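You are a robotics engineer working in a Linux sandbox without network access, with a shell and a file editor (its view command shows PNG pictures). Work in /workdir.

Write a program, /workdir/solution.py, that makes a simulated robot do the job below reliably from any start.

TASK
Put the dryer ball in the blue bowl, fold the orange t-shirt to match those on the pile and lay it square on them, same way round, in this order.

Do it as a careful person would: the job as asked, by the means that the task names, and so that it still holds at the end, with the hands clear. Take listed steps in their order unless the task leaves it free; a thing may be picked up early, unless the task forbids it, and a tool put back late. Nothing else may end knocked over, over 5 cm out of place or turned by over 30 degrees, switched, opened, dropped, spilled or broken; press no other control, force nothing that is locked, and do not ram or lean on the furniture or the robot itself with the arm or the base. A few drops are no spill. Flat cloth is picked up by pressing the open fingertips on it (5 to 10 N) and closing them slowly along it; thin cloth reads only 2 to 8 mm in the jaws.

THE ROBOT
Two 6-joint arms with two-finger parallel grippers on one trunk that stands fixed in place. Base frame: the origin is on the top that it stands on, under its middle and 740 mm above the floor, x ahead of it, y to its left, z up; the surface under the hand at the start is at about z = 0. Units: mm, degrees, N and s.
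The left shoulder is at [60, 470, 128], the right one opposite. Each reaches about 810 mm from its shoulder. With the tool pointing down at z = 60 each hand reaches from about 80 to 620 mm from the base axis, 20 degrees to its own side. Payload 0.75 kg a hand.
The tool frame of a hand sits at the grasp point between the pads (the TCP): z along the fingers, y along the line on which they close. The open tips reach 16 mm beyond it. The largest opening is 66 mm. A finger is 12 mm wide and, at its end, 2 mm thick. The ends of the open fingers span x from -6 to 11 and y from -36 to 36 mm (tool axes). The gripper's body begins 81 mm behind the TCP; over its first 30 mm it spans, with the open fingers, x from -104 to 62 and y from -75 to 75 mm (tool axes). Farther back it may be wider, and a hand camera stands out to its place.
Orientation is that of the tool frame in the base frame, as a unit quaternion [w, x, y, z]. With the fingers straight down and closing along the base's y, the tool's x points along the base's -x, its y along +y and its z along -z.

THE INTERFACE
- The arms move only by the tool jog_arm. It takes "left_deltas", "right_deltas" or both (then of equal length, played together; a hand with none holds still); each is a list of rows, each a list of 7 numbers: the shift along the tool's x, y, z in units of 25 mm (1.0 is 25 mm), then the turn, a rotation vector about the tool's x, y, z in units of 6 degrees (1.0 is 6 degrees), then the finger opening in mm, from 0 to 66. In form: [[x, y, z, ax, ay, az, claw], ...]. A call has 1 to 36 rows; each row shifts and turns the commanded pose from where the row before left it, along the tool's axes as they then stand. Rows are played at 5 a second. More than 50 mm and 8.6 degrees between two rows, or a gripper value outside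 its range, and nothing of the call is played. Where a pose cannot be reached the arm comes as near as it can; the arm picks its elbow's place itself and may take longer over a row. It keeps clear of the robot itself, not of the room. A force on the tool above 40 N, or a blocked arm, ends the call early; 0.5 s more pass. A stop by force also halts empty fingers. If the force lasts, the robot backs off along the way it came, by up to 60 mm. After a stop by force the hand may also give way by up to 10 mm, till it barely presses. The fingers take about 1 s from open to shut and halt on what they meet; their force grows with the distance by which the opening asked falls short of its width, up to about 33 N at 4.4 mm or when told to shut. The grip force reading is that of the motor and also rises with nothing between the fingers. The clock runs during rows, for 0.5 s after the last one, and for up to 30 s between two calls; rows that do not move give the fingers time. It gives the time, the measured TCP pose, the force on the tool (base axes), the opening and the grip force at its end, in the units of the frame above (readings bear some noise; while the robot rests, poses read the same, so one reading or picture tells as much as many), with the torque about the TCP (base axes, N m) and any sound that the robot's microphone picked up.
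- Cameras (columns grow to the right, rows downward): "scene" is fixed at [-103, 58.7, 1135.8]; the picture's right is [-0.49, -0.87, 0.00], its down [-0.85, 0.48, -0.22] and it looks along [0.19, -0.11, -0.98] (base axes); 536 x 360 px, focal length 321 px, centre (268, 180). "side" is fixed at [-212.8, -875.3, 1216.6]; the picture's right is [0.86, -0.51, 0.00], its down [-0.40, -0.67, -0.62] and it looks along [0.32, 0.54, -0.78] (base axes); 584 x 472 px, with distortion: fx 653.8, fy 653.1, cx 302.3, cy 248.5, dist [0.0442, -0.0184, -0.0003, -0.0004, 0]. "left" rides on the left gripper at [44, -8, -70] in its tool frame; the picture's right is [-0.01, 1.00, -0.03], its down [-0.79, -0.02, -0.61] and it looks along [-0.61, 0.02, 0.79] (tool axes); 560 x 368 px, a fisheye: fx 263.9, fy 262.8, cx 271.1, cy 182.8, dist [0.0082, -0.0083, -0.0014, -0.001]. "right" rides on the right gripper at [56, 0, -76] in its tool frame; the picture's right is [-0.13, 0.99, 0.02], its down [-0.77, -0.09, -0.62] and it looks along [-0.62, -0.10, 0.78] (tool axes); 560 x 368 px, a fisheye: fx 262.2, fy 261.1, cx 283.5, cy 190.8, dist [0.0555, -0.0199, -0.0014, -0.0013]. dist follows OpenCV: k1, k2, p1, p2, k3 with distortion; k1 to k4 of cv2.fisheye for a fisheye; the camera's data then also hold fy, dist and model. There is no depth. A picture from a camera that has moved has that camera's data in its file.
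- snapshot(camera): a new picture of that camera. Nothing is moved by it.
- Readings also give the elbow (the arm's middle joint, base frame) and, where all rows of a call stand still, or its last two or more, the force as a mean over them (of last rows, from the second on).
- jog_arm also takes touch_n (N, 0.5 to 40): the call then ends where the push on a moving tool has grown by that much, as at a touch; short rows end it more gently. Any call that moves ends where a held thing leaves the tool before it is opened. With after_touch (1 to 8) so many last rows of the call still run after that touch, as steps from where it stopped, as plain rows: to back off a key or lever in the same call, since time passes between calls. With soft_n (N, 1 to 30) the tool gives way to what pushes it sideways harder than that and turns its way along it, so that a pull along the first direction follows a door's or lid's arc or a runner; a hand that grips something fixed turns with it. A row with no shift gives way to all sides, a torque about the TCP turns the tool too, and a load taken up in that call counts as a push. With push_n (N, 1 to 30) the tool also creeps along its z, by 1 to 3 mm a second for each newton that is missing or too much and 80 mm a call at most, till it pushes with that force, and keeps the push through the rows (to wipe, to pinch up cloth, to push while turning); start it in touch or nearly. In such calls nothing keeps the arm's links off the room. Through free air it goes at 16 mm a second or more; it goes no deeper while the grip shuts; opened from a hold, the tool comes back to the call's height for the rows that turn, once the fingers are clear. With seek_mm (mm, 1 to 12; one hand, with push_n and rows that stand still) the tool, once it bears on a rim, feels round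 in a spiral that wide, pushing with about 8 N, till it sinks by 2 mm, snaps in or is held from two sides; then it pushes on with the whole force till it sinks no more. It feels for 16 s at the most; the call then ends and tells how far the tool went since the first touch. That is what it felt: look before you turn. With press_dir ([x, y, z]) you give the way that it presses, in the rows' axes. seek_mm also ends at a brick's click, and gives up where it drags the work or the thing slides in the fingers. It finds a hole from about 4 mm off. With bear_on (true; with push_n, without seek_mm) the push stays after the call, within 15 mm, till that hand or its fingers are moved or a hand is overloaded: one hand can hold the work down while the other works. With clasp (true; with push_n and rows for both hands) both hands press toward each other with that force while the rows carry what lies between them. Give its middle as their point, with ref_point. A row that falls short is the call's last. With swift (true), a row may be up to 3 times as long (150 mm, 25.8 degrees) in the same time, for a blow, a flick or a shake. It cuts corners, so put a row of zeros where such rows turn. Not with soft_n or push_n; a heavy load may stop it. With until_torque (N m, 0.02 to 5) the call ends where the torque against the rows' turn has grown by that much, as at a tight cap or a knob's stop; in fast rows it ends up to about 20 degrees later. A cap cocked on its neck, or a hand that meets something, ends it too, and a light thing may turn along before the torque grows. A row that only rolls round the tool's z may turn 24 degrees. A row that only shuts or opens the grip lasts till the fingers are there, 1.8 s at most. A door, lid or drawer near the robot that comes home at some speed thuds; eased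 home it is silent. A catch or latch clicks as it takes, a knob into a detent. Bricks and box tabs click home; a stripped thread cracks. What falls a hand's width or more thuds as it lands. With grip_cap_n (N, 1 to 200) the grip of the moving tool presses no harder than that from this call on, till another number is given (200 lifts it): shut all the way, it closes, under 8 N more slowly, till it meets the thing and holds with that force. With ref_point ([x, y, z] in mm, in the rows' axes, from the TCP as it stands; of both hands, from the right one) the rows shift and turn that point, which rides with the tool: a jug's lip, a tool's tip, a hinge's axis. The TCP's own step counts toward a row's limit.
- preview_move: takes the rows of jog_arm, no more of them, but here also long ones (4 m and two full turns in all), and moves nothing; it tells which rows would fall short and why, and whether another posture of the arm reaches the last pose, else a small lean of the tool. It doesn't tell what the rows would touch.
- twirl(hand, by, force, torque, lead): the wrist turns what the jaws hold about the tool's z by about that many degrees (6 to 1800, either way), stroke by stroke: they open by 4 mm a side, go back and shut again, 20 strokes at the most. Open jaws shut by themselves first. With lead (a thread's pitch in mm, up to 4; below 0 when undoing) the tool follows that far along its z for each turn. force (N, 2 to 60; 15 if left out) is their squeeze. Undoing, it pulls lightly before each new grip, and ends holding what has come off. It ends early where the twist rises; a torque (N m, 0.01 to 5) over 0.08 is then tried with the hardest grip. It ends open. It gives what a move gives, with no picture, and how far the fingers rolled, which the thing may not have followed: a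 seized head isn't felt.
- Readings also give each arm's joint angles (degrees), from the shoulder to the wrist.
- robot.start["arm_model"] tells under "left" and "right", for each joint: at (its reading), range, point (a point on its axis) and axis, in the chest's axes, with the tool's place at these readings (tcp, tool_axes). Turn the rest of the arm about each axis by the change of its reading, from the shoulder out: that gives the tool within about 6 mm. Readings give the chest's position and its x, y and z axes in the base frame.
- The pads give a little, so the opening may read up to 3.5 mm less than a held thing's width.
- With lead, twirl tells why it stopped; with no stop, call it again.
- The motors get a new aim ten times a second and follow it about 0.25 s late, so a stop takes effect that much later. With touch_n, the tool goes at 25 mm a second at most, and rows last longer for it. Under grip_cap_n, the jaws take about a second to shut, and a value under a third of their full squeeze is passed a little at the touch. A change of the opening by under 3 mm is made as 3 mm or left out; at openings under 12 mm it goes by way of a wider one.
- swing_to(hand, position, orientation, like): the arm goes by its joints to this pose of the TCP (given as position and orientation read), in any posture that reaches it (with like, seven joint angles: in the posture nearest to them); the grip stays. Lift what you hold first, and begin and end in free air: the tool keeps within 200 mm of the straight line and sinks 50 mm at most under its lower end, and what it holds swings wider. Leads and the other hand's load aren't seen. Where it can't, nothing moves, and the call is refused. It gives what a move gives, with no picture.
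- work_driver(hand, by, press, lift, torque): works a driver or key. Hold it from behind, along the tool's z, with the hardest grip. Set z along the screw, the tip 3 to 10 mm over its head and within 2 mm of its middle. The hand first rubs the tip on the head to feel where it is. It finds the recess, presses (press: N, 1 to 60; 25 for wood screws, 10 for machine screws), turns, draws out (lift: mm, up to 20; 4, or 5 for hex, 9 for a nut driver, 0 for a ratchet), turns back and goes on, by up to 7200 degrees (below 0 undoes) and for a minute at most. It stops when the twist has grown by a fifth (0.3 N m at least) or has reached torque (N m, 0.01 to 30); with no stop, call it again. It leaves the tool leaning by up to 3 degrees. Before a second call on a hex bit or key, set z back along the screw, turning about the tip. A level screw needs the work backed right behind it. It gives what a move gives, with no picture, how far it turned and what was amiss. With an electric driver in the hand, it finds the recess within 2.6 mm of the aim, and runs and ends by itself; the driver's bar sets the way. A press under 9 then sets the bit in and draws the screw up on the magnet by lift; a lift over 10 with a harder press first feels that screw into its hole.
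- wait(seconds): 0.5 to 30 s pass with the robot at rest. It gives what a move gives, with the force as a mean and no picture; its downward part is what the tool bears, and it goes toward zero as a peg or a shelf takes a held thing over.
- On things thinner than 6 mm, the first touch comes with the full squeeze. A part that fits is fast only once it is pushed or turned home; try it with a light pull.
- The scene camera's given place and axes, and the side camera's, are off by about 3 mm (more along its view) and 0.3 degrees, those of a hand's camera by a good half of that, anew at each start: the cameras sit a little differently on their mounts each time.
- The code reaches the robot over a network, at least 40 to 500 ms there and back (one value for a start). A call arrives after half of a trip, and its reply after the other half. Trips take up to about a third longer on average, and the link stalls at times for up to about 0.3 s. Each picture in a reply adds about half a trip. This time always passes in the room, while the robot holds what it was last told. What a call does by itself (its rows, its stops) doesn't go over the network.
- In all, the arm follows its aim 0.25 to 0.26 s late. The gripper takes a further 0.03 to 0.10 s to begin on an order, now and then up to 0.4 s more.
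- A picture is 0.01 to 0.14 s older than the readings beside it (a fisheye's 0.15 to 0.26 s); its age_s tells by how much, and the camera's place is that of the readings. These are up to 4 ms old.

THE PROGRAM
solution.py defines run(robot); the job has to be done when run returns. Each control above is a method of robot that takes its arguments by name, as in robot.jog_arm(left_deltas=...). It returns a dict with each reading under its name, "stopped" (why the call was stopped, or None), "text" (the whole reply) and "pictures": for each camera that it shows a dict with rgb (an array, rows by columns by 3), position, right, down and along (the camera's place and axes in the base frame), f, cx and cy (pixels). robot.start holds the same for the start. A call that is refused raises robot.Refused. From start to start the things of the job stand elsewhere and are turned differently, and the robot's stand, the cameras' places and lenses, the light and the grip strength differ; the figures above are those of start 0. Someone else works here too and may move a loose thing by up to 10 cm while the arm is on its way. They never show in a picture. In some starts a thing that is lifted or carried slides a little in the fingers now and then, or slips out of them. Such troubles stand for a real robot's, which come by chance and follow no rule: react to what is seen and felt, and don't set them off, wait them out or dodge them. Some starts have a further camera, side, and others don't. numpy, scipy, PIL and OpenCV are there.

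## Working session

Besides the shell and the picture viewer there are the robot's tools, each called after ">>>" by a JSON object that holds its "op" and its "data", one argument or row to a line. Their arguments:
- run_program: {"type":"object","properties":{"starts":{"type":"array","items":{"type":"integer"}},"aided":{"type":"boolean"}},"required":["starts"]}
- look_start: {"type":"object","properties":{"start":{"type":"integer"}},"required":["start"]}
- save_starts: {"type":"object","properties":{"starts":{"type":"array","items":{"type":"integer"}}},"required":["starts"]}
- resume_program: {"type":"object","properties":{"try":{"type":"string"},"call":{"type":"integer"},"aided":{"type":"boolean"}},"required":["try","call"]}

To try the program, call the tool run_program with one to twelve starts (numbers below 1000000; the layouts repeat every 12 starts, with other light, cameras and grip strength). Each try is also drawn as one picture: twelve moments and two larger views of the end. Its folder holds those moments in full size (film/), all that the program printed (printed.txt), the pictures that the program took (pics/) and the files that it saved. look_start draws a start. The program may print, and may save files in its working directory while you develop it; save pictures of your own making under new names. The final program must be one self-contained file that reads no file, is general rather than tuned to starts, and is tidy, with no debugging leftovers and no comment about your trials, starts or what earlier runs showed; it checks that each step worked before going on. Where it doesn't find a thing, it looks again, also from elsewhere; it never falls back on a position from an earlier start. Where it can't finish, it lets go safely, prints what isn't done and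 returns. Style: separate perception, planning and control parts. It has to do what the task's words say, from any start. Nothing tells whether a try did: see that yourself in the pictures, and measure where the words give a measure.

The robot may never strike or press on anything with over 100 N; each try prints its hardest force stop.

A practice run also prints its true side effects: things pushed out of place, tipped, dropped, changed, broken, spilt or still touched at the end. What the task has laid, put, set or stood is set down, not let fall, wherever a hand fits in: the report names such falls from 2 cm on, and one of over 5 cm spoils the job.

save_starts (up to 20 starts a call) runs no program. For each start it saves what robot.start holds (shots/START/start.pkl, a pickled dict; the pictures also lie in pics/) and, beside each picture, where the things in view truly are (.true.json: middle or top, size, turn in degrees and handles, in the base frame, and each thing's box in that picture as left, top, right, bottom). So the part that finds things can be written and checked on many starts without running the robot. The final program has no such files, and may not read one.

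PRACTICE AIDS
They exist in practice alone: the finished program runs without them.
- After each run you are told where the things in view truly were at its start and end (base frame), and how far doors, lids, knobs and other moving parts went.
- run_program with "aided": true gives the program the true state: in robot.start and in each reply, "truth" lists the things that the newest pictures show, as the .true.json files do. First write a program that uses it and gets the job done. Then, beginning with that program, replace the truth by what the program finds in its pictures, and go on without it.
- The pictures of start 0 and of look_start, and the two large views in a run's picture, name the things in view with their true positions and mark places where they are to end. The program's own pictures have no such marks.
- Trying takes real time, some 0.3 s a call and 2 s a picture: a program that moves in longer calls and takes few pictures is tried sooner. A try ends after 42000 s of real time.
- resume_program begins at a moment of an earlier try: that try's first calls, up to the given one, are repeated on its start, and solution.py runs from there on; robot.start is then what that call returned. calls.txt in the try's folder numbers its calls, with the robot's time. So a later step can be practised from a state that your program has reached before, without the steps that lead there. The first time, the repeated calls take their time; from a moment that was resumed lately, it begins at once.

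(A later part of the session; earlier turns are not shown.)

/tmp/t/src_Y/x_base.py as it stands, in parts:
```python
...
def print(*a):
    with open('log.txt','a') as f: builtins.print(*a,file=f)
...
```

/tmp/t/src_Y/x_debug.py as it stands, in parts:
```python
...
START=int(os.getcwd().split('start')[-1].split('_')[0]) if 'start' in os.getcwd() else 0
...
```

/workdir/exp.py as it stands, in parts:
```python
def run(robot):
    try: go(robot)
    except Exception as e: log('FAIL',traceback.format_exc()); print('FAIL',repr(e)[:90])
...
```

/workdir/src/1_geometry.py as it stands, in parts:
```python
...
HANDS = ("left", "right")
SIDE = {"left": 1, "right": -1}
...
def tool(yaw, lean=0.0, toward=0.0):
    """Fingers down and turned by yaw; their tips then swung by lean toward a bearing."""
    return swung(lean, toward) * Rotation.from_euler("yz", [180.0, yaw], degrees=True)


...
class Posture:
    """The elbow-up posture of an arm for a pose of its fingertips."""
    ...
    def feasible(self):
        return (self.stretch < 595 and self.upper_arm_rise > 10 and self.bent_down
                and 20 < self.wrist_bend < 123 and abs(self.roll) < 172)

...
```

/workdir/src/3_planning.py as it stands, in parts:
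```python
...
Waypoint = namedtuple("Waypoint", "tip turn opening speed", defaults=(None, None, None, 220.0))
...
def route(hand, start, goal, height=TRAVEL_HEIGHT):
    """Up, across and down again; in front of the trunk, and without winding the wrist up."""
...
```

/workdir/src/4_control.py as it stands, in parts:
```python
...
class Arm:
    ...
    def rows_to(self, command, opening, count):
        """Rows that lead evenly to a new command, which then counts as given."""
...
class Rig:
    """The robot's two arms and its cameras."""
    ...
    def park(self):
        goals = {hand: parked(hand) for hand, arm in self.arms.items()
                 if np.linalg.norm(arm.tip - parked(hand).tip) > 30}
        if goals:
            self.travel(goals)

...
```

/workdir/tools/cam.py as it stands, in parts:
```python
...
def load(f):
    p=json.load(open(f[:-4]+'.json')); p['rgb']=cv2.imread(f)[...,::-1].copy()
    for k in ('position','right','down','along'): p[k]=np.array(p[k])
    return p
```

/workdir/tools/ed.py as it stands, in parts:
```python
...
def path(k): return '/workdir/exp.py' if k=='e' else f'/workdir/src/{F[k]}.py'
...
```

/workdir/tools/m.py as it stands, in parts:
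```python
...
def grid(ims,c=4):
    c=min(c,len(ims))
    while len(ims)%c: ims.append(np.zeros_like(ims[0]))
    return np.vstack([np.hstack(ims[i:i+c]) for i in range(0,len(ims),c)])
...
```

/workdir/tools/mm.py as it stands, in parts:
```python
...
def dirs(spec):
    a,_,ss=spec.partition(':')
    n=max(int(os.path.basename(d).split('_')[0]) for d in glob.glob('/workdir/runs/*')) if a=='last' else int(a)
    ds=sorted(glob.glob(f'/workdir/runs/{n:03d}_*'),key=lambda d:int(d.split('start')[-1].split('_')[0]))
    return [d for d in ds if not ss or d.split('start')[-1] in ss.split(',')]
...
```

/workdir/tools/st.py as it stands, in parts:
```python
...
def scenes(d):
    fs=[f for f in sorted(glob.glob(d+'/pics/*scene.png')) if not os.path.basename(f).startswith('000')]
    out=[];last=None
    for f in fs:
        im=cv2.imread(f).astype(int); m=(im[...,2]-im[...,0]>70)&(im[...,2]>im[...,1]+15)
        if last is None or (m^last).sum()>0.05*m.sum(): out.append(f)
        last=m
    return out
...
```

>>> {"op": "run_program", "data": {
  "starts": [204,205,206,207,208,209,210,211,212,213,214,215],
  "aided": true
}}

```text
start 204: the program ran to its end; ended at 183 s after 103 calls; force stops 0; side effects: none; picture: runs/014_start204/film.png
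truly, at the start (base frame, mm): dryer ball middle [100.0, 258.0, 27.0], turned 71.0 degrees; blue bowl top [272.0, -494.0, 3.0], turned 97.0 degrees; orange t-shirt middle [270.0, -110.0, 20.0], its own corners (two of the hem, then the upper outer ends) [[311.0, -109.0, 2.0], [319.0, -85.0, 1.0], [238.0, -19.0, 1.0], [392.0, -172.0, 1.0]], the middle of its top edge [281.0, -158.0, 1.0], 28% lying open; folded t-shirt middle [336.0, 383.0, 51.0], turned 91.0 degrees; folded t-shirt middle [328.0, 375.0, 30.0], turned 92.0 degrees; folded t-shirt middle [334.0, 384.0, 10.0], turned 89.0 degrees; enamel bowl middle [272.0, -494.0, 19.0], turned 97.0 degrees; side brush middle [265.0, 832.0, 41.0], turned 88.0 degrees
truly, at the end (base frame, mm): dryer ball middle [280.0, -492.0, 31.0], turned -20.0 degrees; blue bowl top [272.0, -494.0, 3.0], turned 97.0 degrees; orange t-shirt middle [290.0, 11.0, 8.0], its own corners (two of the hem, then the upper outer ends) [[81.0, 29.0, 26.0], [92.0, 53.0, 12.0], [397.0, -7.0, 8.0], [412.0, 25.0, 34.0]], the middle of its top edge [481.0, -6.0, 1.0], 47% lying open; folded t-shirt middle [328.0, 375.0, 30.0], turned 92.0 degrees; folded t-shirt middle [336.0, 383.0, 51.0], turned 91.0 degrees; folded t-shirt middle [334.0, 384.0, 10.0], turned 89.0 degrees
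FAIL Setback('a move was cut short (out of reach)')

start 205: the program ran to its end; ended at 176 s after 100 calls; force stops 0; side effects: none; picture: runs/014_start205/film.png
truly, at the start (base frame, mm): dryer ball middle [56.0, 200.0, 26.0], turned -123.0 degrees; blue bowl top [237.0, -402.0, 3.0], turned 83.0 degrees; orange t-shirt middle [157.0, -86.0, 20.0], its own corners (two of the hem, then the upper outer ends) [[199.0, -91.0, 2.0], [209.0, -69.0, 0.0], [139.0, 8.0, 0.0], [269.0, -166.0, 1.0]], the middle of its top edge [161.0, -135.0, 0.0], 28% lying open; enamel bowl middle [237.0, -402.0, 20.0], turned 83.0 degrees; folded t-shirt middle [291.0, 293.0, 51.0], turned 96.0 degrees; folded t-shirt middle [285.0, 283.0, 30.0], turned 97.0 degrees; folded t-shirt middle [289.0, 289.0, 9.0], turned 95.0 degrees; side brush middle [284.0, 767.0, 39.0], turned 84.0 degrees
truly, at the end (base frame, mm): dryer ball middle [234.0, -405.0, 30.0], turned -130.0 degrees; blue bowl top [237.0, -402.0, 3.0], turned 83.0 degrees; orange t-shirt middle [281.0, 0.0, 8.0], its own corners (two of the hem, then the upper outer ends) [[64.0, 9.0, 5.0], [81.0, 48.0, 13.0], [361.0, -23.0, 10.0], [408.0, 7.0, 14.0]], the middle of its top edge [473.0, -2.0, -9.0], 48% lying open; folded t-shirt middle [285.0, 283.0, 30.0], turned 97.0 degrees; folded t-shirt middle [291.0, 293.0, 51.0], turned 96.0 degrees; folded t-shirt middle [289.0, 289.0, 9.0], turned 95.0 degrees; enamel bowl middle [237.0, -402.0, 20.0], turned 83.0 degrees
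FAIL Setback('a move was cut short (out of reach)')

start 206: the program ran to its end; ended at 214 s after 107 calls; force stops 0; side effects: child tee is still touched; picture: runs/014_start206/film.png
truly, at the start (base frame, mm): dryer ball middle [105.0, 292.0, 21.0], turned 118.0 degrees; blue bowl top [294.0, -416.0, -2.0], turned 52.0 degrees; orange t-shirt middle [205.0, -49.0, 15.0], its own corners (two of the hem, then the upper outer ends) [[239.0, -72.0, -4.0], [259.0, -58.0, -4.0], [233.0, 43.0, -5.0], [267.0, -171.0, -4.0]], the middle of its top edge [185.0, -94.0, -5.0], 29% lying open; enamel bowl middle [294.0, -416.0, 13.0], turned 52.0 degrees; folded t-shirt middle [301.0, 358.0, 46.0], turned 93.0 degrees; folded t-shirt middle [294.0, 351.0, 25.0], turned 95.0 degrees; folded t-shirt middle [300.0, 360.0, 4.0], turned 92.0 degrees
truly, at the end (base frame, mm): dryer ball middle [289.0, -417.0, 26.0], turned -35.0 degrees; blue bowl top [294.0, -416.0, -2.0], turned 52.0 degrees; orange t-shirt middle [273.0, -16.0, 0.0], its own corners (two of the hem, then the upper outer ends) [[61.0, -132.0, 17.0], [70.0, 49.0, 4.0], [382.0, -20.0, 34.0], [376.0, -228.0, 7.0]], the middle of its top edge [472.0, 14.0, -4.0], 74% lying open; folded t-shirt middle [293.0, 352.0, 25.0], turned 95.0 degrees; folded t-shirt middle [301.0, 359.0, 46.0], turned 94.0 degrees; folded t-shirt middle [300.0, 360.0, 4.0], turned 92.0 degrees; enamel bowl middle [294.0, -416.0, 13.0], turned 52.0 degrees
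FAIL Setback('a move was cut short (out of reach)')

start 207: the program ran to its end; ended at 180 s after 83 calls; force stops 0; side effects: child tee is still touched; picture: runs/014_start207/film.png
truly, at the start (base frame, mm): dryer ball middle [18.0, 328.0, 21.0], turned -59.0 degrees; blue bowl top [158.0, -292.0, 0.0], turned 103.0 degrees; orange t-shirt middle [242.0, -38.0, 17.0], its own corners (two of the hem, then the upper outer ends) [[281.0, -51.0, -1.0], [296.0, -32.0, -2.0], [244.0, 59.0, -3.0], [334.0, -139.0, -2.0]], the middle of its top edge [235.0, -86.0, -3.0], 29% lying open; folded t-shirt middle [233.0, 254.0, 48.0], turned 107.0 degrees; folded t-shirt middle [229.0, 243.0, 27.0], turned 108.0 degrees; folded t-shirt middle [232.0, 250.0, 6.0], turned 105.0 degrees; enamel bowl middle [158.0, -292.0, 17.0], turned 103.0 degrees
truly, at the end (base frame, mm): dryer ball middle [156.0, -294.0, 25.0], turned -57.0 degrees; blue bowl top [158.0, -292.0, 0.0], turned 103.0 degrees; orange t-shirt middle [278.0, -56.0, 4.0], its own corners (two of the hem, then the upper outer ends) [[62.0, -182.0, 12.0], [70.0, 19.0, 30.0], [393.0, -37.0, 58.0], [410.0, -201.0, 12.0]], the middle of its top edge [477.0, -24.0, -3.0], 73% lying open; folded t-shirt middle [225.0, 242.0, 27.0], turned 104.0 degrees; folded t-shirt middle [228.0, 254.0, 48.0], turned 100.0 degrees; folded t-shirt middle [230.0, 249.0, 6.0], turned 103.0 degrees; enamel bowl middle [158.0, -292.0, 17.0], turned 103.0 degrees
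FAIL Setback('a move was cut short (out of reach)')

start 208: the program ran to its end; ended at 199 s after 99 calls; force stops 0; side effects: child tee is still touched; picture: runs/014_start208/film.png
truly, at the start (base frame, mm): dryer ball middle [73.0, 311.0, 24.0], turned 72.0 degrees; blue bowl top [357.0, -252.0, 4.0], turned 75.0 degrees; orange t-shirt middle [249.0, 45.0, 21.0], its own corners (two of the hem, then the upper outer ends) [[280.0, 17.0, 2.0], [301.0, 28.0, 1.0], [290.0, 132.0, 1.0], [293.0, -85.0, 2.0]], the middle of its top edge [224.0, 3.0, 1.0], 28% lying open; folded t-shirt middle [284.0, 332.0, 52.0], turned 89.0 degrees; enamel bowl middle [357.0, -252.0, 20.0], turned 75.0 degrees; folded t-shirt middle [276.0, 326.0, 31.0], turned 90.0 degrees; folded t-shirt middle [283.0, 334.0, 10.0], turned 88.0 degrees
truly, at the end (base frame, mm): dryer ball middle [330.0, -275.0, 29.0], turned -167.0 degrees; blue bowl top [345.0, -273.0, 4.0], turned 75.0 degrees; orange t-shirt middle [265.0, -2.0, 8.0], its own corners (two of the hem, then the upper outer ends) [[76.0, 32.0, 37.0], [57.0, 95.0, 13.0], [353.0, -25.0, 27.0], [338.0, -218.0, 5.0]], the middle of its top edge [465.0, 1.0, 3.0], 64% lying open; folded t-shirt middle [283.0, 333.0, 52.0], turned 87.0 degrees; folded t-shirt middle [275.0, 326.0, 31.0], turned 90.0 degrees; folded t-shirt middle [283.0, 334.0, 10.0], turned 87.0 degrees; enamel bowl middle [345.0, -273.0, 20.0], turned 75.0 degrees
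FAIL Setback('the right hand cannot stand at [ 58. -18.]')

start 209: the program ran to its end; ended at 189 s after 93 calls; force stops 0; side effects: child tee is still touched; picture: runs/014_start209/film.png
truly, at the start (base frame, mm): dryer ball middle [72.0, 268.0, 24.0], turned 17.0 degrees; blue bowl top [266.0, -323.0, 2.0], turned 69.0 degrees; orange t-shirt middle [296.0, -90.0, 18.0], its own corners (two of the hem, then the upper outer ends) [[328.0, -117.0, 0.0], [349.0, -104.0, -1.0], [333.0, -1.0, -1.0], [346.0, -218.0, -1.0]], the middle of its top edge [272.0, -133.0, -1.0], 29% lying open; enamel bowl middle [266.0, -323.0, 17.0], turned 69.0 degrees; folded t-shirt middle [307.0, 313.0, 50.0], turned 84.0 degrees; folded t-shirt middle [301.0, 312.0, 28.0], turned 85.0 degrees; folded t-shirt middle [308.0, 320.0, 8.0], turned 82.0 degrees
truly, at the end (base frame, mm): dryer ball middle [275.0, -316.0, 27.0], turned -23.0 degrees; blue bowl top [266.0, -323.0, 2.0], turned 69.0 degrees; orange t-shirt middle [266.0, -37.0, 10.0], its own corners (two of the hem, then the upper outer ends) [[106.0, -53.0, 59.0], [78.0, 45.0, 7.0], [381.0, -71.0, 15.0], [382.0, -117.0, 4.0]], the middle of its top edge [460.0, -36.0, -1.0], 49% lying open; enamel bowl middle [266.0, -323.0, 17.0], turned 69.0 degrees; folded t-shirt middle [301.0, 312.0, 28.0], turned 85.0 degrees; folded t-shirt middle [305.0, 315.0, 50.0], turned 86.0 degrees; folded t-shirt middle [308.0, 320.0, 8.0], turned 82.0 degrees
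FAIL Setback('a move was cut short (out of reach)')

start 210: the program ran to its end; ended at 188 s after 89 calls; force stops 0; side effects: child tee is still touched; picture: runs/014_start210/film.png
truly, at the start (base frame, mm): dryer ball middle [23.0, 187.0, 17.0], turned -88.0 degrees; blue bowl top [365.0, -310.0, -6.0], turned 94.0 degrees; orange t-shirt middle [180.0, -134.0, 11.0], its own corners (two of the hem, then the upper outer ends) [[211.0, -162.0, -7.0], [232.0, -150.0, -8.0], [219.0, -46.0, -9.0], [226.0, -264.0, -8.0]], the middle of its top edge [155.0, -177.0, -8.0], 28% lying open; enamel bowl middle [365.0, -310.0, 11.0], turned 94.0 degrees; folded t-shirt middle [312.0, 358.0, 42.0], turned 102.0 degrees; folded t-shirt middle [307.0, 350.0, 21.0], turned 103.0 degrees; folded t-shirt middle [311.0, 355.0, 0.0], turned 100.0 degrees
truly, at the end (base frame, mm): dryer ball middle [369.0, -307.0, 21.0], turned -129.0 degrees; blue bowl top [365.0, -310.0, -6.0], turned 94.0 degrees; orange t-shirt middle [274.0, -35.0, -4.0], its own corners (two of the hem, then the upper outer ends) [[53.0, -133.0, 8.0], [70.0, 13.0, 12.0], [374.0, -61.0, 12.0], [361.0, -249.0, 6.0]], the middle of its top edge [473.0, -16.0, -8.0], 72% lying open; enamel bowl middle [365.0, -310.0, 11.0], turned 94.0 degrees; folded t-shirt middle [307.0, 350.0, 21.0], turned 103.0 degrees; folded t-shirt middle [312.0, 358.0, 42.0], turned 102.0 degrees; folded t-shirt middle [311.0, 355.0, 0.0], turned 100.0 degrees
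FAIL Setback('a move was cut short (out of reach)')

start 211: the program ran to its end; ended at 173 s after 95 calls; force stops 1, the hardest at 47 N; side effects: child tee is still touched; picture: runs/014_start211/film.png
truly, at the start (base frame, mm): dryer ball middle [33.0, 269.0, 16.0], turned -140.0 degrees; blue bowl top [150.0, -222.0, -6.0], turned 103.0 degrees; orange t-shirt middle [242.0, 55.0, 11.0], its own corners (two of the hem, then the upper outer ends) [[281.0, 40.0, -7.0], [297.0, 59.0, -8.0], [248.0, 151.0, -9.0], [330.0, -50.0, -8.0]], the middle of its top edge [233.0, 7.0, -8.0], 29% lying open; folded t-shirt middle [318.0, 385.0, 42.0], turned 100.0 degrees; folded t-shirt middle [312.0, 374.0, 21.0], turned 101.0 degrees; folded t-shirt middle [316.0, 382.0, 0.0], turned 98.0 degrees; enamel bowl middle [150.0, -222.0, 9.0], turned 103.0 degrees
truly, at the end (base frame, mm): dryer ball middle [150.0, -241.0, 20.0], turned -133.0 degrees; blue bowl top [153.0, -233.0, -6.0], turned 106.0 degrees; orange t-shirt middle [281.0, -9.0, -3.0], its own corners (two of the hem, then the upper outer ends) [[98.0, -151.0, 2.0], [99.0, 37.0, 0.0], [377.0, 6.0, 6.0], [416.0, -136.0, 1.0]], the middle of its top edge [474.0, 42.0, -8.0], 64% lying open; enamel bowl middle [153.0, -233.0, 9.0], turned 106.0 degrees
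FAIL Setback('a move was cut short (stopped in row 5 (left hand): the force on the tool passed

start 212: the program ran to its end; ended at 225 s after 110 calls; force stops 0; side effects: child tee is still touched; picture: runs/014_start212/film.png
truly, at the start (base frame, mm): dryer ball middle [11.0, 204.0, 25.0], turned -77.0 degrees; blue bowl top [224.0, -253.0, 3.0], turned 101.0 degrees; orange t-shirt middle [243.0, 22.0, 20.0], its own corners (two of the hem, then the upper outer ends) [[284.0, 13.0, 1.0], [297.0, 34.0, 0.0], [236.0, 118.0, 0.0], [346.0, -69.0, 1.0]], the middle of its top edge [242.0, -27.0, 0.0], 29% lying open; enamel bowl middle [224.0, -253.0, 19.0], turned 101.0 degrees; folded t-shirt middle [305.0, 393.0, 51.0], turned 89.0 degrees; folded t-shirt middle [297.0, 386.0, 30.0], turned 90.0 degrees; folded t-shirt middle [305.0, 394.0, 9.0], turned 88.0 degrees
truly, at the end (base frame, mm): dryer ball middle [224.0, -252.0, 29.0], turned -74.0 degrees; blue bowl top [224.0, -253.0, 3.0], turned 101.0 degrees; orange t-shirt middle [285.0, 10.0, 8.0], its own corners (two of the hem, then the upper outer ends) [[67.0, -22.0, 18.0], [86.0, 54.0, 11.0], [369.0, -49.0, 18.0], [376.0, 82.0, 27.0]], the middle of its top edge [481.0, 8.0, -13.0], 47% lying open; enamel bowl middle [224.0, -253.0, 19.0], turned 101.0 degrees; folded t-shirt middle [297.0, 386.0, 30.0], turned 90.0 degrees; folded t-shirt middle [305.0, 393.0, 51.0], turned 89.0 degrees; folded t-shirt middle [305.0, 394.0, 9.0], turned 88.0 degrees
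FAIL Setback('a move was cut short (out of reach)')

start 213: the program ran to its end; ended at 162 s after 89 calls; force stops 0; side effects: child tee is still touched; picture: runs/014_start213/film.png
truly, at the start (base frame, mm): dryer ball middle [-4.0, 279.0, 23.0], turned 82.0 degrees; blue bowl top [240.0, -349.0, 2.0], turned 61.0 degrees; orange t-shirt middle [230.0, 13.0, 19.0], its own corners (two of the hem, then the upper outer ends) [[270.0, 0.0, 1.0], [285.0, 20.0, -1.0], [231.0, 109.0, -1.0], [325.0, -87.0, 0.0]], the middle of its top edge [225.0, -36.0, -1.0], 29% lying open; folded t-shirt middle [204.0, 274.0, 50.0], turned 92.0 degrees; folded t-shirt middle [196.0, 268.0, 29.0], turned 93.0 degrees; enamel bowl middle [240.0, -349.0, 18.0], turned 61.0 degrees; folded t-shirt middle [204.0, 277.0, 8.0], turned 90.0 degrees
truly, at the end (base frame, mm): dryer ball middle [228.0, -337.0, 27.0], turned 64.0 degrees; blue bowl top [237.0, -346.0, 2.0], turned 61.0 degrees; orange t-shirt middle [288.0, -41.0, 4.0], its own corners (two of the hem, then the upper outer ends) [[90.0, -163.0, 7.0], [95.0, 50.0, 18.0], [395.0, -30.0, 59.0], [402.0, -159.0, 16.0]], the middle of its top edge [482.0, -28.0, -17.0], 68% lying open; folded t-shirt middle [196.0, 268.0, 29.0], turned 93.0 degrees; folded t-shirt middle [204.0, 274.0, 50.0], turned 92.0 degrees; folded t-shirt middle [204.0, 277.0, 8.0], turned 90.0 degrees; enamel bowl middle [237.0, -346.0, 18.0], turned 61.0 degrees
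FAIL Setback('a move was cut short (out of reach)')

start 214: the program ran to its end; ended at 203 s after 103 calls; force stops 0; side effects: none; picture: runs/014_start214/film.png
truly, at the start (base frame, mm): dryer ball middle [-5.0, 331.0, 19.0], turned 40.0 degrees; blue bowl top [257.0, -308.0, -2.0], turned 53.0 degrees; orange t-shirt middle [179.0, -21.0, 15.0], its own corners (two of the hem, then the upper outer ends) [[221.0, -27.0, -3.0], [232.0, -6.0, -4.0], [165.0, 74.0, -5.0], [289.0, -104.0, -4.0]], the middle of its top edge [182.0, -70.0, -4.0], 29% lying open; enamel bowl middle [257.0, -308.0, 15.0], turned 53.0 degrees; folded t-shirt middle [281.0, 317.0, 46.0], turned 80.0 degrees; folded t-shirt middle [275.0, 320.0, 25.0], turned 81.0 degrees; folded t-shirt middle [282.0, 324.0, 4.0], turned 79.0 degrees
truly, at the end (base frame, mm): dryer ball middle [248.0, -302.0, 24.0], turned 74.0 degrees; blue bowl top [255.0, -305.0, -2.0], turned 55.0 degrees; orange t-shirt middle [280.0, -65.0, 1.0], its own corners (two of the hem, then the upper outer ends) [[60.0, -161.0, 19.0], [80.0, -2.0, 10.0], [384.0, -98.0, 15.0], [362.0, -281.0, 7.0]], the middle of its top edge [482.0, -52.0, -7.0], 71% lying open; enamel bowl middle [255.0, -305.0, 15.0], turned 55.0 degrees; folded t-shirt middle [275.0, 320.0, 25.0], turned 81.0 degrees; folded t-shirt middle [281.0, 317.0, 46.0], turned 80.0 degrees; folded t-shirt middle [282.0, 324.0, 4.0], turned 79.0 degrees
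FAIL Setback('a move was cut short (out of reach)')

start 215: the program ran to its end; ended at 61 s after 37 calls; force stops 0; side effects: none; picture: runs/014_start215/film.png
truly, at the start (base frame, mm): dryer ball middle [52.0, 163.0, 23.0], turned 119.0 degrees; blue bowl top [221.0, -325.0, 0.0], turned 64.0 degrees; orange t-shirt middle [160.0, -83.0, 17.0], its own corners (two of the hem, then the upper outer ends) [[192.0, -110.0, -1.0], [213.0, -98.0, -3.0], [197.0, 6.0, -3.0], [210.0, -211.0, -2.0]], the middle of its top edge [136.0, -127.0, -3.0], 29% lying open; enamel bowl middle [221.0, -325.0, 17.0], turned 64.0 degrees; folded t-shirt middle [272.0, 296.0, 48.0], turned 105.0 degrees; folded t-shirt middle [267.0, 287.0, 27.0], turned 106.0 degrees; folded t-shirt middle [271.0, 292.0, 6.0], turned 104.0 degrees
truly, at the end (base frame, mm): dryer ball middle [22.0, 98.0, 23.0], turned 119.0 degrees; blue bowl top [221.0, -325.0, 0.0], turned 64.0 degrees; orange t-shirt middle [160.0, -83.0, 17.0], its own corners (two of the hem, then the upper outer ends) [[192.0, -110.0, -1.0], [213.0, -98.0, -3.0], [197.0, 6.0, -3.0], [210.0, -211.0, -2.0]], the middle of its top edge [136.0, -127.0, -3.0], 29% lying open; enamel bowl middle [221.0, -325.0, 17.0], turned 64.0 degrees; folded t-shirt middle [272.0, 296.0, 48.0], turned 105.0 degrees; folded t-shirt middle [267.0, 287.0, 27.0], turned 106.0 degrees; folded t-shirt middle [271.0, 292.0, 6.0], turned 104.0 degrees
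FAIL Setback('a move was cut short (out of reach)')
```

```bash
cd /workdir; for d in runs/014_start*; do echo == $d; grep -B3 '^FAIL' $d/log.txt | cut -c1-330 | grep -v FAIL; done; cd tools; rm -f ../v/a.png; python3 st.py 014 2: 2.6 6 -330,300
```

```text
== runs/014_start204
   cal right 2.9 [ 0.1  0.2 -0.1 -1.4 -0.1 -0.5] [ 6.2 -0.9 -2. ]
[103 183s/1281] pinch/press l[91 94 36] e[ 6 2 39] F[ 0 -2 4] w36.5 L29 | r[ 75 -21 44] e[ 5 -2 48] F[0 3 5] w37.0 L30
   !! ["right hand out of reach, approached as far as the arm can: row 1 (row 1: the arm would meet the robot's body; short by 5.0 mm and 0.0 degrees)"]
== runs/014_start205
strip Box(frame=F([265.9   2. ],-6.7), length=np.float64(419.36819258694027), width=np.float64(189.36089213189788))
[100 176s/1267] do/handle l[72 89 44] e[1 1 0] F[ 1 -1 2] w34.3 L30 | r[ 62 -23 67] e[ 4 0 23] F[0 0 4] w34.1 L42
   !! ["right hand out of reach, approached as far as the arm can: row 19 (row 19: the arm would meet the robot's body; short by 21.0 mm and 0.0 degrees)"]
== runs/014_start206
[106 209s/906] handle/pinch l[377 226 3] e[3 1 6] F[-5 6 7] w2.4 L1 | r[109 159 6] e[ 6 9 18] F[ 4 15 13] w2.0 L35
[107 214s/993] do/handle l[372 -30 24] e[1 2 6] F[-8 17 1] w2.4 L17 | r[106 52 11] e[ 1 0 -3] F[4 9 4] w2.0 L36
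   !! ['left hand out of reach, approached as far as the arm can: row 18 (row 18: the arm would meet the other arm; short by 4.0 mm and 0.0 degrees)']
== runs/014_start207
[82 175s/1036] handle/pinch l[376 182 3] e[3 0 7] F[-5 7 10] w2.9 L1 | r[68 92 2] e[ 2 7 11] F[ 1 14 12] w2.9 L2
[83 180s/1127] do/handle l[383 -45 49] e[ 0 6 32] F[ 1 -3 4] w2.9 L18 | r[75 26 20] e[4 6 6] F[ 1 9 -2] w2.6 L28
   !! ["right hand out of reach, approached as far as the arm can: row 16 (row 16: the arm would meet the robot's body; short by 6.0 mm and 0.0 degrees)"]
== runs/014_start208
[98 199s/1358] look_at_shirt/park l[339 499 195] e[-1 -1 -3] F[-5 -2 -4] w40.5 L2 | r[ 340 -500 189] e[ 0 0 -9] F[ 2 0 -4] w39.9 L3
   truth 99 [[76, 32, 37], [57, 95, 13], [353, -25, 27], [338, -218, 5]] neck [465.0, 1.0, 3.0] open 0.64 top 39.0 box [[43, -27], [338, -218], [473, 71], [58, 136]]
strip Box(frame=F([252.  -44.7],-9.0), length=np.float64(435.8169402705228), width=np.float64(323.8128216968453))
== runs/014_start209
[92 186s/1163] handle/pinch l[ 83 -143 6] e[-2 -8 17] F[ 0 -12 14] w3.6 L16 | r[ 371 -173 2] e[ 3 -3 7] F[-5 -7 10] w2.7 L1
[93 188s/1220] do/handle l[ 95 -61 33] e[ -1 -19 19] F[ 0 -11 -2] w3.4 L24 | r[375 -93 45] e[ -4 -18 26] F[ -8 -11 -1] w2.5 L25
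   !! ["left hand out of reach, approached as far as the arm can: row 9 (row 9: the arm would meet the robot's body; short by 9.0 mm and 6.0 degrees)"]
== runs/014_start210
[88 186s/965] let_go/withdraw l[367 -70 35] e[-1 1 2] F[-4 11 0] w40.3 L19 | r[87 26 16] e[ -1 0 -11] F[ 3 11 -3] w40.0 L32
[89 187s/990] let_go/withdraw l[356 -70 54] e[ -1 1 -14] F[ 8 -19 0] w40.3 L20 | r[96 19 36] e[ -6 -1 -25] F[ 1 1 -5] w40.0 L32
   !! ['right hand out of reach, approached as far as the arm can: row 2 (row 2: the arm would meet the other arm; short by 11.0 mm and 0.0 degrees)']
== runs/014_start211
   cal right 1.9 [ 0.  -0.1 -0.   0.1  1.4  1.7] [ 0.9 -2.3  7.8]
[95 172s/992] pinch/press l[ 115 -159 39] e[ 11 -11 51] F[ 1 -1 3] w44.3 L29 | r[ 398 -162 3] e[1 1 8] F[-2 -3 2] w34.2 L2
   !! ['stopped in row 5 (left hand): the force on the tool passed its limit at 47 N (the readings are from after the stop); the commanded pose is now the measured one']
== runs/014_start212
   cal left 4.2 [-0.1  0.  -0.1  1.2 -0.2  1.4] [ 0.7 -0.3 -0.4]
[110 224s/1324] pinch/press l[80 67 32] e[ 2 1 35] F[1 0 3] w36.6 L30 | r[ 64 -45 47] e[ 2 5 50] F[0 1 9] w36.6 L31
   !! ["right hand out of reach, approached as far as the arm can: row 2 (row 2: the arm would meet the robot's body; short by 13.0 mm and 0.0 degrees)"]
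== runs/014_start213
[88 158s/1079] handle/pinch l[386 195 1] e[ 4 -1 9] F[-5 5 9] w2.6 L2 | r[101 129 5] e[-1 9 16] F[ 0 14 12] w3.0 L15
[89 162s/1157] do/handle l[379 -25 45] e[-1 9 27] F[-7 14 0] w2.6 L16 | r[103 54 23] e[5 5 9] F[ 1 11 2] w2.6 L27
   !! ["right hand out of reach, approached as far as the arm can: row 16 (row 16: the arm would meet the robot's body; short by 5.0 mm and 1.0 degrees)"]
== runs/014_start214
[102 202s/1139] let_go/withdraw l[381 -85 15] e[ 1 3 -17] F[ 9 -22 -1] w40.0 L24 | r[108 15 18] e[ 0 -1 -9] F[ 2 10 -3] w40.2 L26
[103 203s/1159] let_go/withdraw l[372 -82 51] e[ 5 3 -16] F[ 9 -19 -2] w40.0 L25 | r[113 9 34] e[ -7 1 -27] F[ 0 3 -3] w40.2 L26
   !! ['right hand out of reach, approached as far as the arm can: row 2 (row 2: the arm would meet the other arm; short by 15.0 mm and 0.0 degrees)', 'the left forearm leant on something, up to 5 N']
== runs/014_start215
   truth 36 [[192, -110, -1], [213, -98, -3], [197, 6, -3], [210, -211, -2]] neck [136.0, -127.0, -3.0] open 0.29 top 63.0 box [[36, -94], [192, -235], [309, -57], [210, 32]]
[37 60s/55] put_ball_in_bowl/pick_ball l[21 98 81] e[1 4 9] F[1 7 0] w66.0 L0
   !! ["left hand out of reach, approached as far as the arm can: row 16 (row 16: the arm would meet the robot's body; short by 12.0 mm and 0.0 degrees)"]
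```

View /workdir/v/a.png

```text
read_image /workdir/v/a.png failed: ret.returncode=1, ret.stderr=b'convert: the picture is 1458x4104 pixels; each side may be at most 4096\n'
```

```bash
cd /workdir/tools; rm -f ../v/a.png; cat mm.py; ls ../runs/014_start204/pics | head -80; python3 - <<'E'
from st import *
for d in dirs('014'): print(d,[os.path.basename(f)[:3] for f in scenes(d)])
E
```

```text
"""mm.py run[:s1,s2] [cams] [slice a:b of pictures] [W]: pictures of every start of a run"""
from m import *
def dirs(spec):
    a,_,ss=spec.partition(':')
    n=max(int(os.path.basename(d).split('_')[0]) for d in glob.glob('/workdir/runs/*')) if a=='last' else int(a)
    ds=sorted(glob.glob(f'/workdir/runs/{n:03d}_*'),key=lambda d:int(d.split('start')[-1].split('_')[0]))
    return [d for d in ds if not ss or d.split('start')[-1] in ss.split(',')]
if __name__=='__main__':
    cams=(sys.argv[2] if len(sys.argv)>2 else 'scene,side,left,right').split(',')
    sl=sys.argv[3] if len(sys.argv)>3 else ':'
    W=int(sys.argv[4]) if len(sys.argv)>4 else 420
    rows=[]
    for d in dirs(sys.argv[1]):
        fs=[f for f in sorted(glob.glob(d+'/pics/*.png')) if os.path.basename(f)[:-4].split('_')[1] in cams and not os.path.basename(f).startswith('000')]
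        fs=eval(f'fs[{sl}]') if ':' in sl else [fs[int(i)] for i in sl.split(',') if -len(fs)<=int(i)<len(fs)]
        r=[tile(f,W,W*5//6) for f in fs]
        for t in r: cv2.putText(t,'s'+d.split('start')[-1],(4,34),0,0.55,(0,0,255),2)
        rows.append(r)
    n=max(map(len,rows)); c=max(1,1700//W)
    if n<=c: c=c//n*n
    ims=[]
    for r in rows: ims+=r+[np.zeros((W*5//6,W,3),np.uint8)]*((n-len(r)) if n<=c else (-len(r))%c)
    cv2.imwrite('/workdir/v/a.png',grid(ims,c))
000_left.json
000_left.png
000_right.json
000_right.png
000_scene.json
000_scene.png
000_side.json
000_side.png
002_scene.json
002_scene.png
003_scene.json
003_scene.png
004_scene.json
004_scene.png
005_scene.json
005_scene.png
025_scene.json
025_scene.png
026_scene.json
026_scene.png
027_scene.json
027_scene.png
029_left.json
029_left.png
042_scene.json
042_scene.png
044_right.json
044_right.png
047_right.json
047_right.png
058_scene.json
058_scene.png
060_left.json
060_left.png
061_right.json
061_right.png
069_side.json
069_side.png
075_scene.json
075_scene.png
077_right.json
077_right.png
078_left.json
078_left.png
085_side.json
085_side.png
091_scene.json
091_scene.png
093_right.json
093_right.png
094_left.json
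094_left.png
100_side.json
100_side.png
107_scene.json
107_scene.png
109_left.json
109_left.png
110_right.json
110_right.png
116_side.json
116_side.png
122_scene.json
122_scene.png
124_left.json
124_left.png
125_right.json
125_right.png
/workdir/runs/014_start204 ['002', '075', '091', '107', '122']
/workdir/runs/014_start205 ['002', '072', '089', '106', '121']
/workdir/runs/014_start206 ['002', '108', '123']
/workdir/runs/014_start207 ['002', '082', '098']
/workdir/runs/014_start208 ['002', '075', '091', '106', '121']
/workdir/runs/014_start209 ['002', '075', '091', '106']
/workdir/runs/014_start210 ['002', '003', '004', '005', '034', '035', '036', '054', '069', '086', '101']
/workdir/runs/014_start211 ['002', '003', '004', '005', '032', '033', '034', '050', '063', '081', '097', '113']
/workdir/runs/014_start212 ['002', '084', '099', '117', '132']
/workdir/runs/014_start213 ['002', '084', '100']
/workdir/runs/014_start214 ['002', '099', '113']
/workdir/runs/014_start215 ['002']
```

```bash
cd /workdir/tools; rm -f ../v/a.png; cat > st.py <<'E'
"""st.py run[:starts] [slice] [mm/px] [cols] [y0,y1]: top views; one scene picture after each side picture (i.e. after each handling)"""
from mm import *
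def scenes(d):
    fs=[f for f in sorted(glob.glob(d+'/pics/*.png')) if not os.path.basename(f).startswith('000')]
    out=[];want=False
    for f in fs:
        if f.endswith('side.png'): want=True
        elif f.endswith('scene.png') and want: out.append(f); want=False
    return out
if __name__=='__main__':
    sl=sys.argv[2] if len(sys.argv)>2 else ':'; k=float(sys.argv[3]) if len(sys.argv)>3 else 2.8
    y0,y1=eval(sys.argv[5]) if len(sys.argv)>5 else (-310,480)
    rows=[]
    for d in dirs(sys.argv[1]):
        fs=eval(f'scenes(d)[{sl}]'); r=[top(load(f),0,-40,520,y0,y1,k,False) for f in fs]
        for t,f in zip(r,fs): cv2.putText(t,d.split('start')[-1]+':'+os.path.basename(f)[:3],(2,12),0,0.45,(0,0,255),1)
        if r: rows.append(r)
    n=max(map(len,rows)); c=int(sys.argv[4]) if len(sys.argv)>4 else n
    cv2.imwrite('/workdir/v/a.png',grid(sum([r+[r[0]*0]*(n-len(r)) for r in rows],[]),c))
E
python3 st.py 014 1: 2.4 6 -330,300
```

```text
(no output)
```

View /workdir/v/a.png

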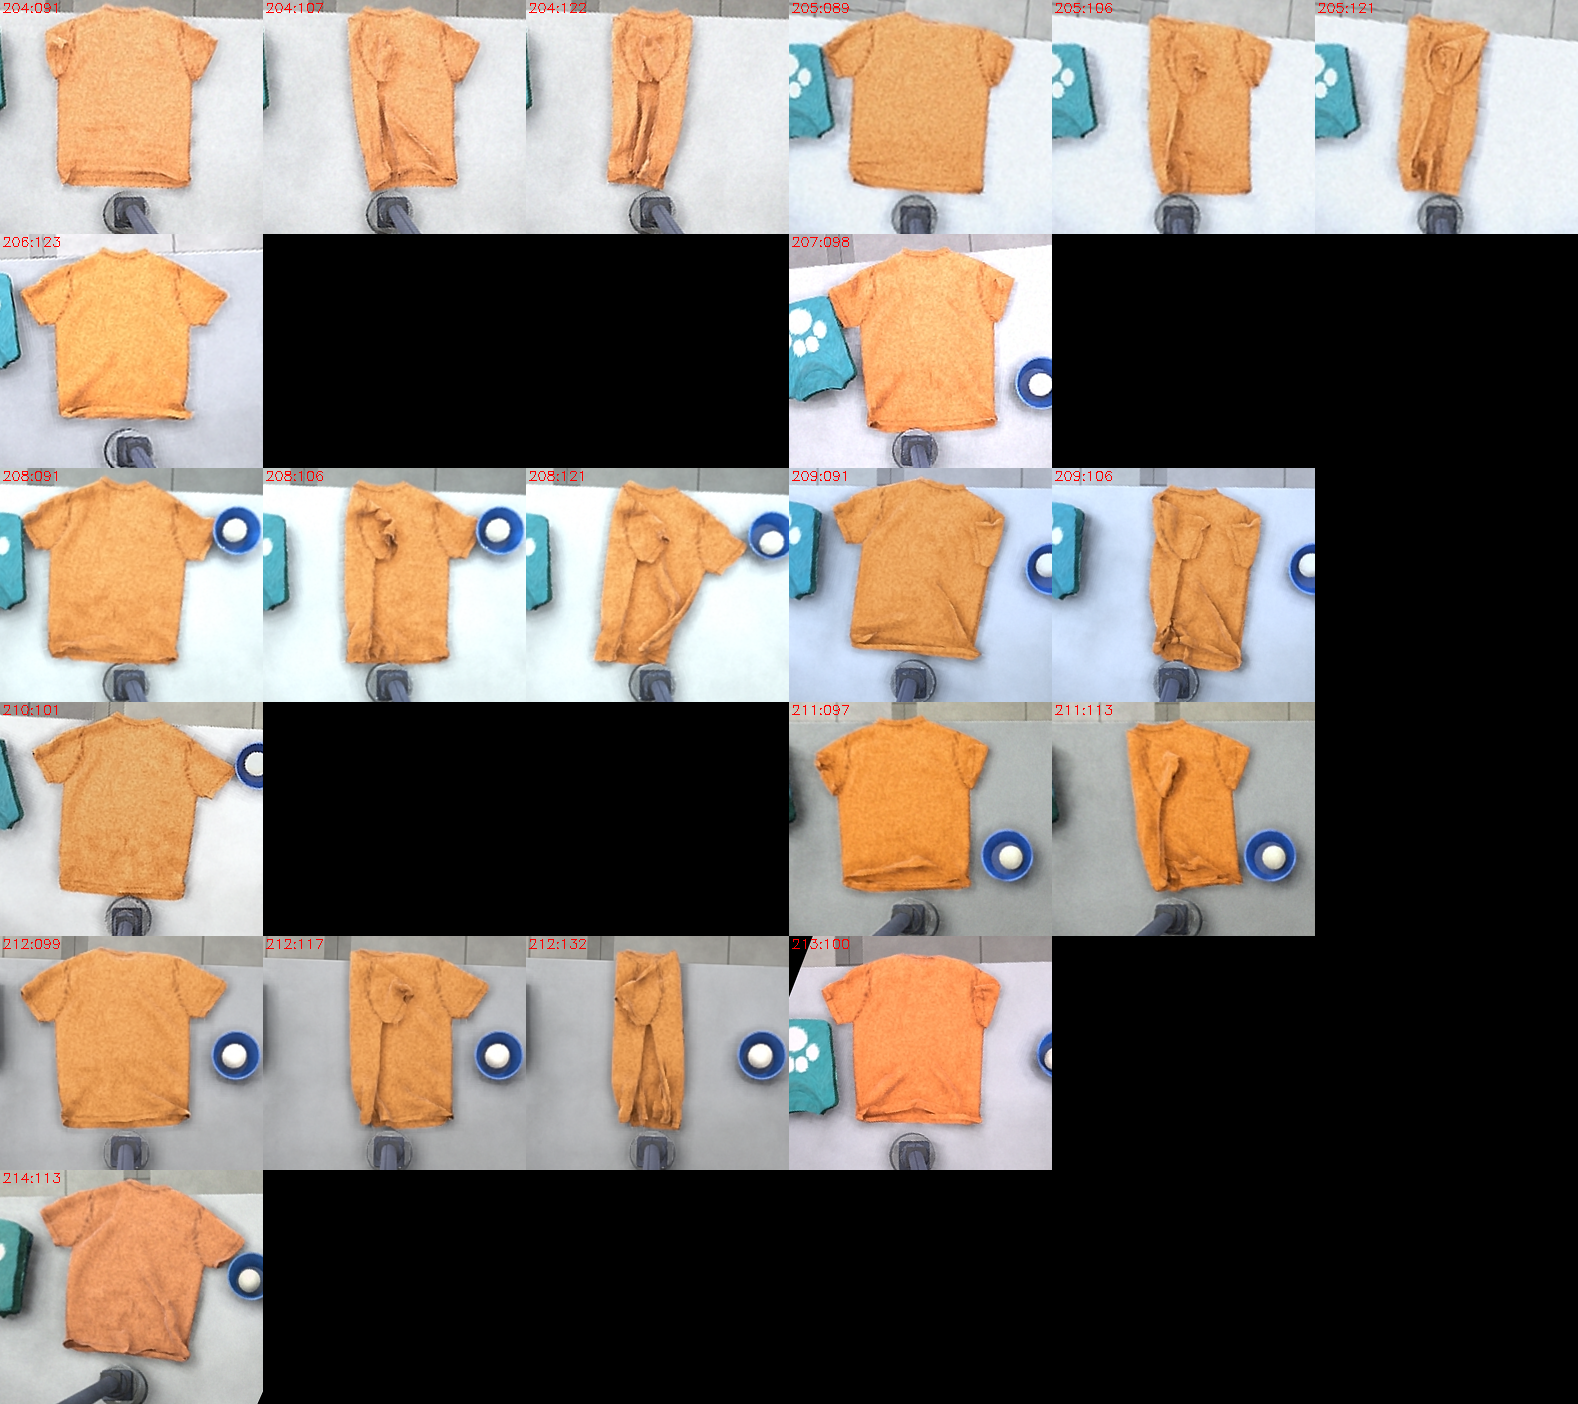

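```bash
cd /workdir/tools; rm -f ../v/a.png; python3 sd.py 014:204,205,212,208 2,3,4 400 3 85
```

```text
(no output)
```

View /workdir/v/a.png

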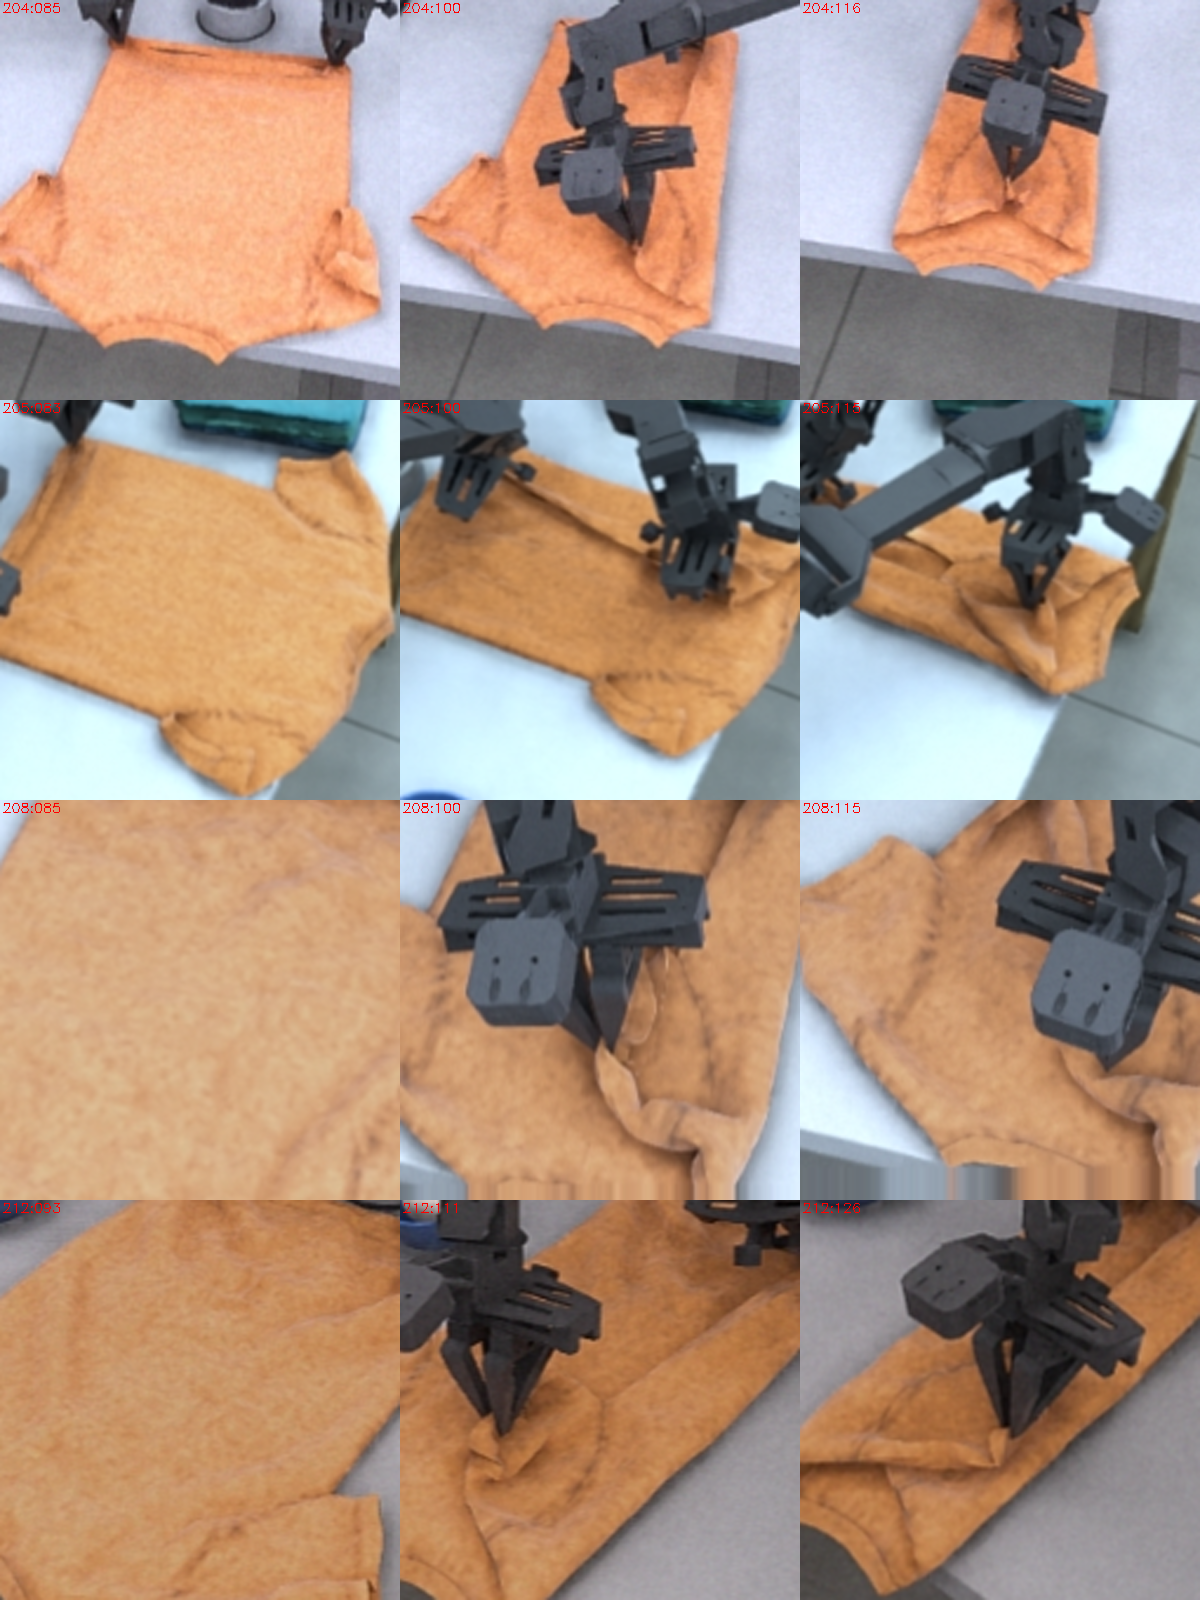

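```bash
cd /workdir; cp exp.py /tmp/t/exp_main.py; cat > exp.py <<'E'

def run(robot):
    rng=np.random.default_rng(START); rig=Rig(robot); rig.park(); out=[]
    def pose(h,lo,hi):
        while True:
            tip=rng.uniform(lo,hi)*[1,-SIDE[h],1]; t=tool(rng.uniform(-180,180),rng.uniform(0,42),-SIDE[h]*rng.normal(90,50))
            if Posture(h,tip,t).feasible() and abs(Posture(h,tip,t).roll)<150: return tip,t
    def ask(paths):
        rows={}
        for h,p in paths.items():
            a=rig.arms[h]; keep=a.command,a.opening; rows[h+'_deltas']=sum([a.rows_to(c,30.,1) for c in p],[]); a.command,a.opening=keep
        try: return robot.preview_move(**rows)['text']
        except Exception as e: return 'ERR'+str(e)
    def lead(h,tip,t,via):
        r=route(h,rig.arms[h].goal,Waypoint(via,t))
        return [(r[1].tip,r[1].turn),(via,t),(tip,t)]
    t0=time.time()
    while time.time()-t0<240:
        if START%2:
            tip,t=pose('right',(20,-130,0),(220,190,100)); P={'right':lead('right',tip,t,np.array([250,min(tip[1]-80,0),tip[2]]))}
        else:
            P={}
            for h in HANDS:
                tip,t=pose(h,(190,-130,0),(430,90,60)); P[h]=lead(h,tip,t,np.array([tip[0],SIDE[h]*200,tip[2]]))
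        out.append(({h:(p[-1][0],p[-1][1].as_quat()) for h,p in P.items()},ask(P)))
    pickle.dump(out,open('probe.pkl','wb')); print(len(out))
E
./mk
```

```text
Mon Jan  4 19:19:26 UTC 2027
```

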